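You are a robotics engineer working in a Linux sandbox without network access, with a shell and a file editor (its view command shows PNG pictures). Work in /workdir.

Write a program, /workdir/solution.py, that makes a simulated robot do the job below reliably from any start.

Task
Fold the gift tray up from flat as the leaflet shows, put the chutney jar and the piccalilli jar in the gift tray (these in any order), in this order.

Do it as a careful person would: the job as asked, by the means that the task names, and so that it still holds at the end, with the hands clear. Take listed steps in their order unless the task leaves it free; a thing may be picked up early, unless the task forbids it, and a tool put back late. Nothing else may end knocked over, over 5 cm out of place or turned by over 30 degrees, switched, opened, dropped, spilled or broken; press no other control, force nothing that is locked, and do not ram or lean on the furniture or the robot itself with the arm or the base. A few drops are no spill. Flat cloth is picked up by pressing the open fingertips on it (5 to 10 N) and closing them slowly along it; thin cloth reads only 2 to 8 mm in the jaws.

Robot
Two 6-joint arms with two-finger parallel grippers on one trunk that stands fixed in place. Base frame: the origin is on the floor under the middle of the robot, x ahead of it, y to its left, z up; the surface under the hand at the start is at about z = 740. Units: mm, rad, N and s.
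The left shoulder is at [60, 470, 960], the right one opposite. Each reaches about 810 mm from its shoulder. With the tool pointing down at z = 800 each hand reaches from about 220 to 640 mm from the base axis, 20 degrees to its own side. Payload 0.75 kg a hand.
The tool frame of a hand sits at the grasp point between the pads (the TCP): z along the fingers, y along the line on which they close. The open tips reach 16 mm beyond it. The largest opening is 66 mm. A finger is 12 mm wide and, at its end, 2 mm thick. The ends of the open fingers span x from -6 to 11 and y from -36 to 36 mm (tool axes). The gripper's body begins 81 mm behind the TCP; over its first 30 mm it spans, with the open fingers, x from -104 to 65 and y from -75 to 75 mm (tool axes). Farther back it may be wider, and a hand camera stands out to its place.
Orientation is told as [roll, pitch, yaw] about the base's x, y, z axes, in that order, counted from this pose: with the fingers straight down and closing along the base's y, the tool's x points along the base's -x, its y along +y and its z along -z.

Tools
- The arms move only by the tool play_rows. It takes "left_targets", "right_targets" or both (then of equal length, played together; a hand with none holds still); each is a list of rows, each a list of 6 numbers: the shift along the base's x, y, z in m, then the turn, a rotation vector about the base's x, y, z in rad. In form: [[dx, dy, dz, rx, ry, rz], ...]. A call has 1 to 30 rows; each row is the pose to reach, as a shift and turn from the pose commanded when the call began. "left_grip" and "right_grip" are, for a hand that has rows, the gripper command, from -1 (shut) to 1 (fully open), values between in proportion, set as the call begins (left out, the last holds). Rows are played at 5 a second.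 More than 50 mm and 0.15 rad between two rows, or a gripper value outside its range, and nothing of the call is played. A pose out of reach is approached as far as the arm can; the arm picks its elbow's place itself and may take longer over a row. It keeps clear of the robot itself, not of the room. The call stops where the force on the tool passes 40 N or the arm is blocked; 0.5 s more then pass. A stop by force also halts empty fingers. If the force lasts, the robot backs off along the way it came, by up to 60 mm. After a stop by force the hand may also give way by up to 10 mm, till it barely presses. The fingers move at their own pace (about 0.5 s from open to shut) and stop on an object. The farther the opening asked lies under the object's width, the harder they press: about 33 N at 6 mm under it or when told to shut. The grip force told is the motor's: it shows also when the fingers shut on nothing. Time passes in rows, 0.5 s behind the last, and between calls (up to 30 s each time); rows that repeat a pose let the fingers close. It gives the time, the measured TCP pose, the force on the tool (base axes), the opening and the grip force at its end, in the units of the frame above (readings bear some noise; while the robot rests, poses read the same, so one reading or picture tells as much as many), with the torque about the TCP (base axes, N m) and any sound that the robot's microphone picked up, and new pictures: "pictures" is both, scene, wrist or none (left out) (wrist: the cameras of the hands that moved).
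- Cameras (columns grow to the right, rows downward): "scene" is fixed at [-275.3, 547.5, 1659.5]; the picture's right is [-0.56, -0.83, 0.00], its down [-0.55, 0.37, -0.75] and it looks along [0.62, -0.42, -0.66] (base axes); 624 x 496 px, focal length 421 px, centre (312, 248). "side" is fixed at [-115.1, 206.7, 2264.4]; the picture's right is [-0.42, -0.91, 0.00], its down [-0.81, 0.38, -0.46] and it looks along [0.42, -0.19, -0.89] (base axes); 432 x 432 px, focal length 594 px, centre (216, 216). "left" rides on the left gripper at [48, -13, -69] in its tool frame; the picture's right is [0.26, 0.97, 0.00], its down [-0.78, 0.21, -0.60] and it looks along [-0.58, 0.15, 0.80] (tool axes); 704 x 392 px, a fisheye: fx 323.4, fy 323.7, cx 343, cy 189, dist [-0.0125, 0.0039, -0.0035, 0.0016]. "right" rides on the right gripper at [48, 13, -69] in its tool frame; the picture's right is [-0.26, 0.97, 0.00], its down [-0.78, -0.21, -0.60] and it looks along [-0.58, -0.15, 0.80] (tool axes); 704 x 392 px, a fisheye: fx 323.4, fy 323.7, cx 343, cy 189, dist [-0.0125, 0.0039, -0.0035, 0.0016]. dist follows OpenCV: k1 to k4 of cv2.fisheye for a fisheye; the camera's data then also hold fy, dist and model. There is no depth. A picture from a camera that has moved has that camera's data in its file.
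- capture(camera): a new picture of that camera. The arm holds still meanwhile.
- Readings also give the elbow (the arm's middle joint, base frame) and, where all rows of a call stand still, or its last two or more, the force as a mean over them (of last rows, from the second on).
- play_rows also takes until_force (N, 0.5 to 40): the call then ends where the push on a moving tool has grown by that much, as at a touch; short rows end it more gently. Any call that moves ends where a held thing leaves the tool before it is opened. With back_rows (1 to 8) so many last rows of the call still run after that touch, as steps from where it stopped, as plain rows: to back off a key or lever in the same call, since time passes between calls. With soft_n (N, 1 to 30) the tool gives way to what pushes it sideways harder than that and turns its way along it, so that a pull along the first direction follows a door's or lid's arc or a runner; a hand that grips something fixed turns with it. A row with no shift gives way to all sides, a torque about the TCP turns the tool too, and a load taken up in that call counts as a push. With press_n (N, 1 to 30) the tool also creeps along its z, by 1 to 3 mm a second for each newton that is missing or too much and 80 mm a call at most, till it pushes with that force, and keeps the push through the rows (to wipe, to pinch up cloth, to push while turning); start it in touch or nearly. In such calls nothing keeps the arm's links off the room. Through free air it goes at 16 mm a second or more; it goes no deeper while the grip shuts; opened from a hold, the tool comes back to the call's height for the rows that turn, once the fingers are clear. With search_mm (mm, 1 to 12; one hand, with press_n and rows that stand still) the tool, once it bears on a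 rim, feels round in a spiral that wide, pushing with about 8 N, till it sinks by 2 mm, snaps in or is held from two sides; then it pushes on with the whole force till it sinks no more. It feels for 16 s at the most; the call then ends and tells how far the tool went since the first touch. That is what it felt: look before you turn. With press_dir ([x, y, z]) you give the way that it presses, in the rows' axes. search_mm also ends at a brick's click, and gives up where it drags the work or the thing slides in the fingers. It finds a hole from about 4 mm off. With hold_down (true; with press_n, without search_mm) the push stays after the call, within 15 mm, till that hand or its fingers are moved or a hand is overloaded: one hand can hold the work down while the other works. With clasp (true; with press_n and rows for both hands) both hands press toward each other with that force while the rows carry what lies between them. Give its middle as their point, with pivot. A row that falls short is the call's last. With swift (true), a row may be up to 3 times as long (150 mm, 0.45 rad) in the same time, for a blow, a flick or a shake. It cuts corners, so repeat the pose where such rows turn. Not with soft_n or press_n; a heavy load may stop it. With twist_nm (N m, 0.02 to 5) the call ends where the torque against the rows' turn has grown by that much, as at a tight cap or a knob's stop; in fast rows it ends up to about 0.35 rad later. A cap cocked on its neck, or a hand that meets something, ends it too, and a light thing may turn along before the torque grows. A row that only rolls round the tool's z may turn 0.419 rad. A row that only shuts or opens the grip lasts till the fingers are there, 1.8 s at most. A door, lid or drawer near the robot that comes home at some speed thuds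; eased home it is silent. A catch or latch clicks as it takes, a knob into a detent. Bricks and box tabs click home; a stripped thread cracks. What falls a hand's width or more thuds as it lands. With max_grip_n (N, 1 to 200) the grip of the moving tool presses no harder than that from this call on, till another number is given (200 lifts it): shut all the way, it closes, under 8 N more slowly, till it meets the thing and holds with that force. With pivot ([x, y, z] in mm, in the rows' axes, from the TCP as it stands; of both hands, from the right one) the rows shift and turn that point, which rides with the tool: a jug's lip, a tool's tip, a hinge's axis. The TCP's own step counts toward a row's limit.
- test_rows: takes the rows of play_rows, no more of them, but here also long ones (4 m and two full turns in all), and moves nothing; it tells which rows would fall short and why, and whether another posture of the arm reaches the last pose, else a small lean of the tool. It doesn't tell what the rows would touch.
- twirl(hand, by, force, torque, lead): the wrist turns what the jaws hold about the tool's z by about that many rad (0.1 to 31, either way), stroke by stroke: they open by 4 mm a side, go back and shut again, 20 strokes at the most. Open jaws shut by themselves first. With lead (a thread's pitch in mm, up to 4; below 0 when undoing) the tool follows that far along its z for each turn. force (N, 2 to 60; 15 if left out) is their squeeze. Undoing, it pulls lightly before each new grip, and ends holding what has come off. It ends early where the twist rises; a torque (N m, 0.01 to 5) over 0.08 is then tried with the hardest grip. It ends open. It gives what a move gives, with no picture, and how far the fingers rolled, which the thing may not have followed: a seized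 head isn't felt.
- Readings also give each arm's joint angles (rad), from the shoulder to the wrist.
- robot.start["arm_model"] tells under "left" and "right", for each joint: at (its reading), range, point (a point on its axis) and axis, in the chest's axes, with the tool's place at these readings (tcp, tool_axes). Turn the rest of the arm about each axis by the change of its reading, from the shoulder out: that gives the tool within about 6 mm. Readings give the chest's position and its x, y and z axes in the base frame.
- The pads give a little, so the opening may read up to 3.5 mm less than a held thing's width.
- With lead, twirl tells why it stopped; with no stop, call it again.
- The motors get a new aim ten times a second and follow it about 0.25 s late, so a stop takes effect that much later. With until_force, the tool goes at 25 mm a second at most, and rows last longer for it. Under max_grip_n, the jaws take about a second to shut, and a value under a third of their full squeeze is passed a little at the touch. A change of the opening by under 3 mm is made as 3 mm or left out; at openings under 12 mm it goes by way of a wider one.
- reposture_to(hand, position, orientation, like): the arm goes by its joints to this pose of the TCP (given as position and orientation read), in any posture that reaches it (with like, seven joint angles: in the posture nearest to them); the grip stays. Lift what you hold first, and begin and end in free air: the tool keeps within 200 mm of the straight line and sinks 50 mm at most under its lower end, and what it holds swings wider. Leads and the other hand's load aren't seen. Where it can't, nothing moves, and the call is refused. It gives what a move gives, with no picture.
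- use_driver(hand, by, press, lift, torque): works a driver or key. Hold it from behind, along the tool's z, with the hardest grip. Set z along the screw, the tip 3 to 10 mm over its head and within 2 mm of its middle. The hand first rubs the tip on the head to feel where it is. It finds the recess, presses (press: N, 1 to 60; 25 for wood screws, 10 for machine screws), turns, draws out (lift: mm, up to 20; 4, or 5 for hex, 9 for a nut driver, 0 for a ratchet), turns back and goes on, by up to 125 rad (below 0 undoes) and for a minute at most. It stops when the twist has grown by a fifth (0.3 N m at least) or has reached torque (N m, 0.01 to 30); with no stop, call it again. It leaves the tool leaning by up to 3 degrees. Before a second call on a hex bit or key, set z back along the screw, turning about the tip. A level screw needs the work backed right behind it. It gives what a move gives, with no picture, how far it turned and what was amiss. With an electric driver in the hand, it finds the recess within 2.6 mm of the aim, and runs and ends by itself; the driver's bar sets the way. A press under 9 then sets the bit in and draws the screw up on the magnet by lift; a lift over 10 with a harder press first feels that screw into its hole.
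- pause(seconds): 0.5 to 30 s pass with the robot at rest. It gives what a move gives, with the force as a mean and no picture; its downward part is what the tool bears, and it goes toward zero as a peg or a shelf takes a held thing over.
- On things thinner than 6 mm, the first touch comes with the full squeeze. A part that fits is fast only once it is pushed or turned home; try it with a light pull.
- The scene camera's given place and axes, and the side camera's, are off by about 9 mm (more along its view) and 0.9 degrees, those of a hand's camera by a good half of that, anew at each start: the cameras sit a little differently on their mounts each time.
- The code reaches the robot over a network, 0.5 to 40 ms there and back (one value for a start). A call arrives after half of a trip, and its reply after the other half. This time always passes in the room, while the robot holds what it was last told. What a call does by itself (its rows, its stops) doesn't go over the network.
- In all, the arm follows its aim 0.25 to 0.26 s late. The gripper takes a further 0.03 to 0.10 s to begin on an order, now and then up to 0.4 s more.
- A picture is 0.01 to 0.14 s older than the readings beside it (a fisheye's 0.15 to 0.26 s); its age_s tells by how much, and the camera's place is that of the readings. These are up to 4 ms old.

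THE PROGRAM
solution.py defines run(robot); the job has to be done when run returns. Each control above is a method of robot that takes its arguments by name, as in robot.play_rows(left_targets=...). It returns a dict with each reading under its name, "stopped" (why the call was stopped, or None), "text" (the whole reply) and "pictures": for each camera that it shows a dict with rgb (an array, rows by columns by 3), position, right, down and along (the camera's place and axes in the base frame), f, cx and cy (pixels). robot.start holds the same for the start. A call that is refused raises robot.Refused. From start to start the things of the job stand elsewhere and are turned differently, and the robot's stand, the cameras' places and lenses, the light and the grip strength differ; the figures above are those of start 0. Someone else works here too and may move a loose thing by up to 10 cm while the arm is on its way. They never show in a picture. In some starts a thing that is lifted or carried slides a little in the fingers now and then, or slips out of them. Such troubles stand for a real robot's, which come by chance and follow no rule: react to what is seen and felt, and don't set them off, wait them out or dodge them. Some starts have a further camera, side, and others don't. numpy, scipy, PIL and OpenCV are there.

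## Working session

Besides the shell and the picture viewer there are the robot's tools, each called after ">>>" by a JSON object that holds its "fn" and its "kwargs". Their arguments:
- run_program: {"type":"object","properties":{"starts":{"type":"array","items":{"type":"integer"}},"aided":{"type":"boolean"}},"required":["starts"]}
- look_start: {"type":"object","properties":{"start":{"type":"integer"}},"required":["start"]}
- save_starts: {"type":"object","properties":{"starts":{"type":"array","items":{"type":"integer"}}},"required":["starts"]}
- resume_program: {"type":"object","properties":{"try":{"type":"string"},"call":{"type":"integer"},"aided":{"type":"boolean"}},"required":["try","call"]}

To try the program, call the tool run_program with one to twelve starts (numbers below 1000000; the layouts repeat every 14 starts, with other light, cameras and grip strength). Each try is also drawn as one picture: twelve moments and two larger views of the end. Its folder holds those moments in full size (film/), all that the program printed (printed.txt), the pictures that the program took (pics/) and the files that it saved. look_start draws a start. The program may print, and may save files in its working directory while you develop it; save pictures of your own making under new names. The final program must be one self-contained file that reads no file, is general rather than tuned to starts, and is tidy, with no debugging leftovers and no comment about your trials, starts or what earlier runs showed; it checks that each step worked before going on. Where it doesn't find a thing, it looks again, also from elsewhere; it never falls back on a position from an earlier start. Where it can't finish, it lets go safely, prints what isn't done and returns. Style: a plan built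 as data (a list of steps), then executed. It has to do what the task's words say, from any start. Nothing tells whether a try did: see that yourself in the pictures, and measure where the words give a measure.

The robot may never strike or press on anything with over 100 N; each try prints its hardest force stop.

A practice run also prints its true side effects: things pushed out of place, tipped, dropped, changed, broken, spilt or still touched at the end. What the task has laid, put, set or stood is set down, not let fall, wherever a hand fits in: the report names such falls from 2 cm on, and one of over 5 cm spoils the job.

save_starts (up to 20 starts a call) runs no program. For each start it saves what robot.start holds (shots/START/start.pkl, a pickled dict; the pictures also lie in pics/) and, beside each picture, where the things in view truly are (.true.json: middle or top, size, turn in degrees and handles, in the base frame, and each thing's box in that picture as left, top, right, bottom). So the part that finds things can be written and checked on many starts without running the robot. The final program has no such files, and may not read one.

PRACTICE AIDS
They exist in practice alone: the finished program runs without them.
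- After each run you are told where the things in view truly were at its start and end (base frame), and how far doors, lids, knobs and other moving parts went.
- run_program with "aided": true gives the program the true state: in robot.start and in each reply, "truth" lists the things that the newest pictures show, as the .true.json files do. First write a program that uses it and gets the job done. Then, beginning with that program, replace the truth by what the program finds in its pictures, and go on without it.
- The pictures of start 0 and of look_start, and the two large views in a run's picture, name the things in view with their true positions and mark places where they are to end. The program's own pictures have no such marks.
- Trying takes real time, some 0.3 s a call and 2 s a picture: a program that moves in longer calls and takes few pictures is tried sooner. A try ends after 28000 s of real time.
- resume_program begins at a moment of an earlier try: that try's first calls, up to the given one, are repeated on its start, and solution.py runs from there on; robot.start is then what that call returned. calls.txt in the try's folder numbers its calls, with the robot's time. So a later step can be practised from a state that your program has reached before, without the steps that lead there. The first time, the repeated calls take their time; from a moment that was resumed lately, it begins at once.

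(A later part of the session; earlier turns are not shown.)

View /workdir/runs/037_start111/film.png

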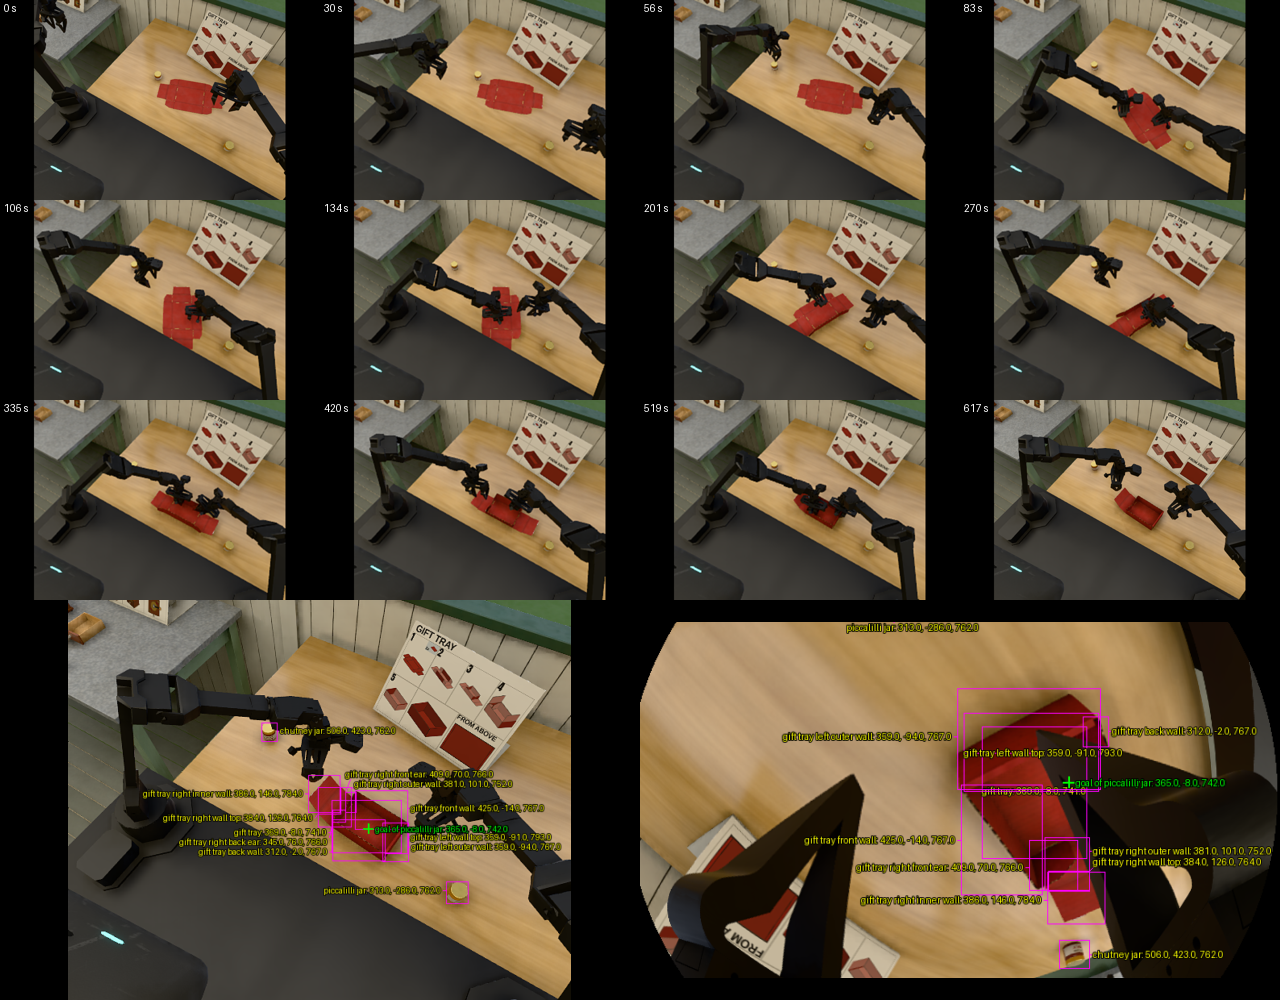

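```bash
cd /workdir; cmp solution.py keep/v037.py && echo same; wc -l src/*.py; cat src/f_fold.py
```

```text
same
   94 src/a_math.py
  465 src/b_vision.py
   77 src/c_kin.py
  210 src/d_rig.py
  104 src/e_job.py
  333 src/f_fold.py
  205 src/g_jars.py
   92 src/h_plan.py
  102 src/lab.py
  131 src/xlib.py
 1813 total


# ----------------------------------------------------------------------------
# Folding. The left hand works on the wall or end that faces left, the right
# hand on the one that faces right, while the other hand holds the floor down.
# ----------------------------------------------------------------------------

# The card's x, y and heading for the work on it. A long wall is turned such that the hand
# pinches and pushes it across the arm, where the arm is softest.
WALL_PLACE = {"right": (360.0, 0.0, 28.0), "left": (360.0, 0.0, -28.0)}
ENDS_PLACE = (380.0, 0.0, 90.0)
NO_FORCE = (0, 0, 0)


def fingertip_at(point, rotation, side=0, opening=0.0):
    """The hand pose that has one fingertip (side 1 or -1), or the middle of both, at a point."""
    return pose(np.asarray(point, float) - rotation @ vec(-3, side * opening / 2, -16), rotation)


class Station:
    """The wall or end that a hand works on.

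    Its x runs from the card's middle out through that wall or end, its y away from the
    robot, its z up from the table. The jaws close along x, and a tilt leans the hand outward.
    """

    def __init__(self, job, hand, kind):
        self.job, self.hand, self.side = job, hand, SIDE[hand]
        quarter = 90 if kind == "wall" else 0
        self.sign = 1 if abs(wrap(heading(job.card) + quarter - 90 * self.side)) <= 90 else -1
        self.facing = quarter + 90 - 90 * self.sign

    def outer(self, x, y, z, tilt, opening=0.0, force=NO_FORCE):
        """The pose that has the outer fingertip there, pushing with that force."""
        return self._pose(self.hand, (x, y, z), tilt, opening, force)

    def inner(self, x, y, z, tilt, opening, force=NO_FORCE):
        return self._pose(self.hand, (x, y, z), tilt, -opening, force)

    def holder(self, x, y, z, push=0.0):
        """The pose that has the other hand's shut fingertips there, leaning out of the way."""
        return self._pose(OTHER[self.hand], (x, y, z), -18, 0.0, (0, 0, -push))

    def outer_tip(self):
        """Where the outer fingertip is now."""
        rig = self.job.rig
        here = inverse(moved(self.job.card, 0, 0, self.facing)) @ rig.now(self.hand)
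        return carry(here, vec(-3, self.side * rig.opening(self.hand) / 2, -16)) * (1, -self.side, 1)

    def _pose(self, hand, point, tilt, opening, force):
        frame, mirror = moved(self.job.card, 0, 0, self.facing), vec(1, -self.side, 1)
        target = frame @ fingertip_at(point * mirror, about_y(tilt) @ about_z(-90 * self.side), self.side, opening)
        return pressing(hand, target, frame[:3, :3] @ (force * mirror), carry(frame, point * mirror))

    def wall(self, y):
        """Seen from an end: the long wall on that side."""
        return "wall", -self.sign * self.side * y

    def ear(self, y):
        return "ear", self.sign, self.wall(y)[1]

    def end_angles(self, *angles):
        return {(kind, self.sign): angle for kind, angle in zip(("end", "top", "flap"), angles)}

    def hold(self, x, y, look_from):
        """The other hand presses the floor down at x, y; then this one takes a last look."""
        rig, other = self.job.rig, OTHER[self.hand]
        rig.travel({other: self.holder(x, y, 85), self.hand: look_from}, grip={other: 0, self.hand: OPEN})
        rig.move({other: [self.holder(x, y, 14)]}, rest=0)
        rig.move({other: [self.holder(x, y, CARD), self.holder(x, y, CARD, 15)]}, pace=6)
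        self.job.check(self.hand)

    def over_end(self):
        return self.outer(150, -45, 110, 25, OPEN)


def aside(hand):
    return mirrored(hand, 380, 200, 900, -85, 25)


def in_place(job, place, distance=12, degrees=6):
    return (np.linalg.norm(job.card[:2, 3] - place[:2]) < distance
            and abs(wrap(heading(job.card) - place[2], 180)) < degrees)


def bring_tray(job, place):
    """Moves the tray toward the place: by a wall if one stands, else sliding it under the fingertips."""
    walls = [job.angles["wall", sign] for sign in (1, -1)]
    if max(walls) > 65:
        carry_tray(job, place)
    else:
        slide_blank(job, place, flat=max(walls) < 6)


def slide_blank(job, place, flat):
    """One stroke. Two hands far apart can also turn the blank; one hand in its middle only shifts it."""
    rig, start, push = job.rig, job.card[:2, 3], 8.0
    shift, spin = place[:2] - start, np.clip(wrap(place[2] - heading(job.card), 180), -48, 48)
    hands, apart = HANDS, 88

    def spot(hand, share):
        across = apart * SIDE[hand] * about_z(90 + spin * (share - 0.5))[:2, 0]
        return np.append(start + shift * share + across, TABLE + CARD)

    def tips(hand, share, lift=0, force=NO_FORCE):
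        target = fingertip_at(spot(hand, share) + (0, 0, lift), about_z(-60 * SIDE[hand]) @ about_y(-18))
        return pressing(hand, target, force, spot(hand, share))

    def pull(hand, share):
        return 0.4 * push * unit(spot(hand, share + 0.01) - spot(hand, share)) - (0, 0, push)

    shares = np.linspace(0, 1, 7)
    if not flat or min(reach_margin(hand, tips(hand, share)) for hand in hands for share in shares) < 6:
        hands, apart, spin = ["left" if start[1] > 0 else "right"], 0, 0
    rig.travel({hand: [tips(hand, 0, 60), tips(hand, 0, 12)] if hand in hands else aside(hand) for hand in HANDS},
               grip=dict.fromkeys(hands, 0))
    job.shift = 25.0
    rig.move({hand: [tips(hand, 0), tips(hand, 0, 0, (0, 0, -push))] for hand in hands}, pace=8, rest=0)
    rig.move({hand: [tips(hand, share, 0, pull(hand, share)) for share in shares] for hand in hands}, pace=14)
    job.card, job.shift = on_table(*place[:2], heading(job.card) + spin), 12.0
    rig.rise(hands, 40)


def carry_tray(job, place):
    """Takes the tray by the middle of a standing wall and moves it just over the table."""
    rig = job.rig

    def way(hand, sign, lean, half_turn):
        angle = np.radians(job.angles["wall", sign])
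        spot = vec(WALL_HINGE + 30 * np.cos(angle), 0, 25)
        grasp = pose(rotation=about_z(90 * sign)) @ fingertip_at(spot, about_z(-90 * SIDE[hand]) @ about_y(lean))
        goal = on_table(*place[:2], place[2] + half_turn)
        return [card @ grasp for card in [job.card] + straight(job.card, goal, 8)], goal

    def ease(choice):
        poses, goal = way(*choice)
        return (min(25, *(reach_margin(choice[0], shifted(at, 0, 0, z)) for at in poses for z in (0, 60)))
                - 0.3 * abs(choice[2]) - 0.1 * abs(wrap(heading(goal) - heading(job.card))))

    standing = [sign for sign in (1, -1) if job.angles["wall", sign] > 65]
    choice = max(product(HANDS, standing, (0, 20, -20), (0, 180)), key=ease)
    hand = choice[0]
    rig.travel({hand: shifted(way(*choice)[0][0], 0, 0, 60), OTHER[hand]: aside(OTHER[hand])}, grip={hand: 44})
    poses, goal = way(*choice)
    rig.move({hand: [poses[0]]}, pace=15)
    rig.grip(hand, 0, rest=3)
    job.shift = 60.0
    rig.move({hand: [shifted(at, 0, 0, 3) for at in poses[1:]] + poses[-1:]}, pace=15, rest=2)
    job.card, job.shift = goal, 8.0
    rig.grip(hand, 30, rest=1)
    rig.rise([hand], 65)


def crack_crease(job, hand, kind):
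    """Gives a flat wall or flap its first bend, so that a fingertip can get under it.

    The inner fingertip presses the card down, the outer one takes its edge, and the hand rocks inward.
    """
    rig, station, push, lean = job.rig, Station(job, hand, kind), 15.0, job.lean[hand, kind]
    edge, y = (WALL_EDGE, -25) if kind == "wall" else (FLAP_EDGE - 1, 0)

    def at(tilt, opening, force=0.0, z=CARD):
        return station.inner(edge + 2.5 - OPEN, y, z, tilt, opening, (0, 0, -force))

    rig.travel({hand: [at(0, OPEN, z=70), at(lean, OPEN, z=25)], OTHER[hand]: aside(OTHER[hand])},
               grip={hand: OPEN}, max_grip_n=FULL_GRIP)
    job.check(hand)
    rig.move({hand: [at(lean, OPEN, z=20), at(lean, OPEN), at(lean, OPEN, push)]}, pace=7)
    job.expect({(kind, station.sign): 12}, 8)
    job.shift = 12.0
    rig.move({hand: [at(lean, opening, push) for opening in (64, 62, 61)] + [at(lean + 1, 61, push)]},
             grip={hand: 46}, max_grip_n=10, rest=2)
    bite, tilt = rig.opening(hand), 0
    if station.outer_tip()[0] < edge - 3:  # the outer tip rode over the edge
        job.lean[hand, kind] += 0.5
    elif bite < 56:  # the inner tip bore too little and slid; in the crease it would get caught
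        job.lean[hand, kind] -= 0.4
    else:
        tilt = min((t for t in range(-36, -20, 2) if reach_margin(hand, at(t, bite, push)) > 4), default=-20)
        rig.move({hand: [at(t, bite, push + t / 12) for t in (1, -2, -7, tilt)]})
        if rig.opening(hand) < bite - 9:  # the outer tip had too little of the edge
            job.lean[hand, kind] += 0.25
    bite = rig.opening(hand)
    rig.move({hand: [at(tilt, bite), at(0.85 * tilt, bite, z=8), at(0.7 * tilt, bite, z=25), at(-5, bite, z=70)]},
             grip={hand: min(bite + 2, OPEN)}, pace=15, rest=0)


def edge_lifted(job, hand, kind):
    return job.angles[kind, Station(job, hand, kind).sign] > 10.5


def raise_wall(job, hand):
    """Gets a fingertip under the long wall and holds it bent well past upright, for it springs back."""
    rig, station = job.rig, Station(job, hand, "wall")
    station.hold(0, -42, station.outer(125, -30, 85, 30, OPEN))

    def at(radius, degrees, load=0.0):
        cos, sin = np.cos(np.radians(degrees)), np.sin(np.radians(degrees))
        force = load * (0.08 + degrees / 152) * vec(-sin, 0, cos)
        return station.outer(WALL_HINGE + radius * cos, 42, 1 + radius * sin, 50, 34, force)

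    rig.travel({hand: [at(100, 50), at(82, 25)]}, grip={hand: 34}, rest=0)
    rig.move({hand: [at(68, 15), at(64, 3.5)]}, pace=12)
    job.expect({("wall", station.sign): 55}, 25)
    rig.move({hand: [at(44, 6)] + [at(41, degrees, 3.5) for degrees in (15, 30, 50, 70, 90, 110, 125, 138)]},
             pace=10, rest=2)
    for _ in range(4):
        x, _, z = station.outer_tip() - (WALL_HINGE, 0, 1)
        radius, degrees = np.hypot(x, z), np.degrees(np.arctan2(z, x))
        if degrees > 143 and radius < 51:
            break
        step = at(min(radius, 46), 146)[:3, 3] - at(radius, max(degrees, 127))[:3, 3]
        rig.move({hand: [shifted(rig.aim(hand), *step)]}, pace=6, rest=2)
    job.expect({("ear", end, station.sign): -8 for end in (1, -1)}, 6)
    rig.wait(20)
    rig.move({hand: [at(44, 110, 2), at(50, 85), at(65, 65), at(110, 60)]}, pace=15, rest=0)
    rig.rise([OTHER[hand]])


def wall_stands(job, hand):
    return job.angles["wall", Station(job, hand, "wall").sign] > 83


def open_ears(job, hand):
    station = Station(job, hand, "end")
    return [y for y in (1, -1) if job.angles[station.ear(y)] < 84]


def fold_ears(job, hand):
    """Sweeps the ears of an end in with the shut fingertips, while the other hand props their wall."""
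    rig, station, other = job.rig, Station(job, hand, "end"), OTHER[hand]
    rig.travel({other: station.holder(-28, 0, 85), hand: station.over_end()}, grip={other: 0, hand: OPEN})
    job.check(hand)
    for y in open_ears(job, hand):
        def arc(degrees, radius=42, z=25):
            return station.outer(EAR_HINGE + radius * np.cos(np.radians(degrees)),
                                 y * (59 - radius * np.sin(np.radians(degrees))), z, 35)

        behind = min(job.angles[station.ear(y)], -10) - 30
        rig.travel({hand: [arc(behind, 46, z) for z in (75, 25)],
                    other: [station.holder(-28, 0, z) for z in (40, 14)]}, grip={hand: 0})
        rig.move({other: [station.holder(-28, 37 * y, *down) for down in ((10,), (CARD,), (CARD, 14))]}, pace=9)
        job.expect({station.ear(y): 45}, 35)
        job.expect({station.wall(y): 81}, 6)
        rig.move({hand: [arc(degrees) for degrees in (-20, 0, 20, 40, 60, 80, 100, 120, 135, 150)]}, pace=15, rest=2)
        rig.wait(8)
        job.expect({station.ear(y): 90}, 20)
        rig.move({hand: [arc(120), arc(90), arc(60), station.outer(115, 20 * y, 75, 35)]}, pace=20, rest=0)
        rig.move({other: [station.holder(-28, *at) for at in ((37 * y, CARD), (35 * y, 12), (0, 16))]}, pace=15, rest=0)
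    rig.rise([other])


def square_walls(job, hand):
    """Nudges the long walls upright again. They stay, and so keep the ears' corners low under the end's top."""
    rig, station = job.rig, Station(job, hand, "end")
    station.hold(-28, 0, station.over_end())
    for y in (1, -1):
        rig.travel({hand: [station.outer(45, 85 * y, z, 35) for z in (80, 42)]}, grip={hand: 0}, rest=0)
        job.expect({station.wall(y): 86}, 5)
        rig.move({hand: [station.outer(45, 63 * y, 42, 35)]}, pace=10, rest=2)
        rig.move({hand: [station.outer(45, 75 * y, z, 35) for z in (45, 80)]}, rest=0)
    rig.rise([OTHER[hand]])


def walls_square(job, least=84.5):
    return min(job.angles["wall", sign] for sign in (1, -1)) > least


END_Y = 28  # where along an end the fingers work: over one of its tabs


def lift_end(job, hand):
    """Lifts the end by its flap, so that both fingers fit under it afterwards."""
    rig, station = job.rig, Station(job, hand, "end")
    station.hold(-28, -25, station.over_end())

    def path(*spots):
        return [station.outer(x, END_Y, z, 42, OPEN) for x, z in spots]

    rig.travel({hand: path((215, 70))}, rest=0)
    rig.move({hand: path((212, 20), (208, 5))}, pace=15)
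    job.expect({("end", station.sign): 22}, 12)
    rig.move({hand: path((178, 6), (172, 28), (156, 57), (134, 77), (108, 87))}, pace=12)
    rig.move({hand: path((134, 77), (165, 55), (215, 40), (220, 90))}, pace=22, rest=0)
    rig.rise([OTHER[hand]])


def end_lifted(job, hand):
    return job.angles["end", Station(job, hand, "end").sign] > 15


def close_end(job, hand):
    """Rolls the end over the ears, squeezes it flat and slides its tabs down into their slots.

    The inner finger takes the flap up, over and down; the outer one backs the end's outside.
    """
    rig, station = job.rig, Station(job, hand, "end")
    station.hold(-28, -25, station.over_end())

    def at(x, z, tilt, opening=50):
        return station.inner(x, END_Y, z, tilt, opening)

    def squeeze(target, opening, **options):
        try:
            rig.move({hand: [target]}, grip={hand: opening}, **options)
        except Slipped:  # the flap gave way between the jaws
            rig.move({hand: [target]}, grip={hand: opening}, **options)

    rig.travel({hand: [at(200, 115, 40), at(195, 52, 45)]}, grip={hand: 50}, rest=0)
    job.expect(station.end_angles(55, 45, 50), 20)
    clicks = rig.clicks
    rig.move({hand: [at(*spot) for spot in ((168, 54, 45), (149, 71, 42), (127, 85, 35), (104, 90, 30),
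                                            (84, 86, 25), (69, 76, 25), (60, 63, 25))]}, pace=12, rest=0)
    for spot in ((59, 57, 22, 40), (58, 52, 15, 32), (58, 40, 3, 31),
                 (59, 28, 0, 30), (66, 21, 0, 22), (74, 19, 0, 14)):
        squeeze(at(*spot), spot[3], pace=8)
    for force in (5, 9, 14):
        squeeze(station.outer(83.5, END_Y, 19, 0), 0, max_grip_n=FULL_GRIP, rest=4)
        rig.grip(hand, 0, force, rest=4)
        squeeze(station.outer(83.5, END_Y, 7, 0), 0, pace=4, rest=2)
        rig.grip(hand, 12)
        if rig.clicks - clicks + job.tabs_home[station.sign] >= 2:
            break
    job.tabs_home[station.sign] += rig.clicks - clicks
    if job.tabs_home[station.sign]:
        job.expect(station.end_angles(90, 89, 91), 3)
    rig.grip(hand, 22, rest=1)
    rig.rise(HANDS, 90)


def end_closed(job, hand):
    sign = Station(job, hand, "end").sign
    return job.tabs_home[sign] > 0 and job.angles["end", sign] > 82
```

```bash
cd /workdir; ls runs | tail -20; cat runs/037_start111/printed.txt
```

```text
036_start79
036_start80
036_start81
036_start82
036_start83
036_start84
036_start85
036_start87
037_start100
037_start102
037_start103
037_start104
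037_start105
037_start106
037_start107
037_start108
037_start109
037_start111
037_start112
037_start113
find the flat tray
find the jars
clear the left jar out of the way
turn a long wall to the right hand
turn a long wall to the right hand
  stopped in row 5 (left hand): the force on the tool passed its limit at 40 N (the readings are from after the stop); the commanded pose is now the measured one
turn a long wall to the right hand
lift the edge of the long wall on the right
lift the edge of the long wall on the right
raise the long wall on the right
turn a long wall to the left hand
lift the edge of the long wall on the left
lift the edge of the long wall on the left
raise the long wall on the left
turn the tray's ends to the hands
lift the edge of the flap on the right
lift the edge of the flap on the left
fold in the ears on the right
fold in the ears on the left
square the long walls
lift the end on the right
lift the end on the left
roll over and lock the end on the right
roll over and lock the end on the right
roll over and lock the end on the right
Not done: roll over and lock the end on the right; roll over and lock the end on the left; put the left jar in the tray; put the right jar in the tray
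```

```bash
cd /workdir; ls runs/037_start111 runs/037_start111/pics | head -120; sed -n 180,275p runs/037_start111/calls.txt | cut -c1-200
```

```text
runs/037_start111:
calls.txt
film
film.png
pics
printed.txt
solution.py

runs/037_start111/pics:
000_left.json
000_left.png
000_right.json
000_right.png
000_scene.json
000_scene.png
000_side.json
000_side.png
003_left.json
003_left.png
003_right.json
003_right.png
004_left.json
004_left.png
004_right.json
004_right.png
005_left.json
005_left.png
005_right.json
005_right.png
007_left.json
007_left.png
007_right.json
007_right.png
008_left.json
008_left.png
008_right.json
008_right.png
010_left.json
010_left.png
010_right.json
010_right.png
011_left.json
011_left.png
011_right.json
011_right.png
013_left.json
013_left.png
013_right.json
013_right.png
016_left.json
016_left.png
029_left.json
029_left.png
030_left.json
030_left.png
030_right.json
030_right.png
037_left.json
037_left.png
037_right.json
037_right.png
050_left.json
050_left.png
050_right.json
050_right.png
056_left.json
056_left.png
056_right.json
056_right.png
059_right.json
059_right.png
066_left.json
066_left.png
066_right.json
066_right.png
068_right.json
068_right.png
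075_left.json
075_left.png
075_right.json
075_right.png
080_right.json
080_right.png
089_left.json
089_left.png
089_right.json
089_right.png
097_left.json
097_left.png
097_right.json
097_right.png
100_left.json
100_left.png
106_left.json
106_left.png
106_right.json
106_right.png
108_left.json
108_left.png
114_left.json
114_left.png
114_right.json
114_right.png
119_left.json
119_left.png
128_left.json
128_left.png
128_right.json
128_right.png
136_left.json
136_left.png
136_right.json
136_right.png
139_right.json
139_right.png
144_left.json
144_left.png
144_right.json
144_right.png
147_left.json
180 469.8 s play_rows
181 471.7 s play_rows
182 475.3 s play_rows
183 477.9 s play_rows
184 479.6 s play_rows
185 483.2 s play_rows
186 486.8 s play_rows
187 487.9 s play_rows
188 490.1 s play_rows
189 490.1 s capture
190 492.8 s play_rows
191 496.9 s play_rows
192 497.9 s play_rows
193 498.8 s play_rows
194 500.0 s play_rows
195 501.1 s play_rows
196 502.1 s play_rows
197 503.0 s play_rows
198 505.1 s play_rows
199 506.7 s play_rows
200 508.4 s play_rows
201 509.6 s play_rows
202 511.1 s play_rows
203 512.7 s play_rows
204 514.5 s play_rows
205 515.8 s play_rows
206 517.4 s play_rows
207 518.9 s play_rows
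208 520.7 s play_rows
209 522.0 s play_rows
210 523.0 s play_rows
211 525.1 s play_rows
212 528.1 s play_rows
213 531.9 s play_rows
214 533.0 s play_rows
215 535.2 s play_rows
216 535.2 s capture
217 537.9 s play_rows
218 542.0 s play_rows
219 543.0 s play_rows
220 543.9 s play_rows
221 545.1 s play_rows
222 546.2 s play_rows
223 547.2 s play_rows
224 548.1 s play_rows
225 549.7 s play_rows
226 551.2 s play_rows
227 552.8 s play_rows
228 554.0 s play_rows
229 555.5 s play_rows
230 557.1 s play_rows
231 558.6 s play_rows
232 559.8 s play_rows
233 561.3 s play_rows
234 562.9 s play_rows
235 564.4 s play_rows
236 565.6 s play_rows
237 566.7 s play_rows
238 568.7 s play_rows
239 571.7 s play_rows
240 575.3 s play_rows
241 576.5 s play_rows
242 578.6 s play_rows
243 578.7 s capture
244 581.4 s play_rows
245 585.5 s play_rows
246 587.0 s play_rows
247 587.9 s play_rows
248 589.1 s play_rows
249 590.2 s play_rows
250 591.2 s play_rows
251 592.2 s play_rows
252 593.7 s play_rows
253 595.3 s play_rows
254 597.0 s play_rows
255 598.4 s play_rows
256 599.9 s play_rows
257 601.5 s play_rows
258 603.0 s play_rows
259 604.4 s play_rows
260 605.9 s play_rows
261 607.5 s play_rows
262 609.2 s play_rows
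263 610.4 s play_rows
264 611.5 s play_rows
265 613.5 s play_rows
266 616.7 s play_rows
```

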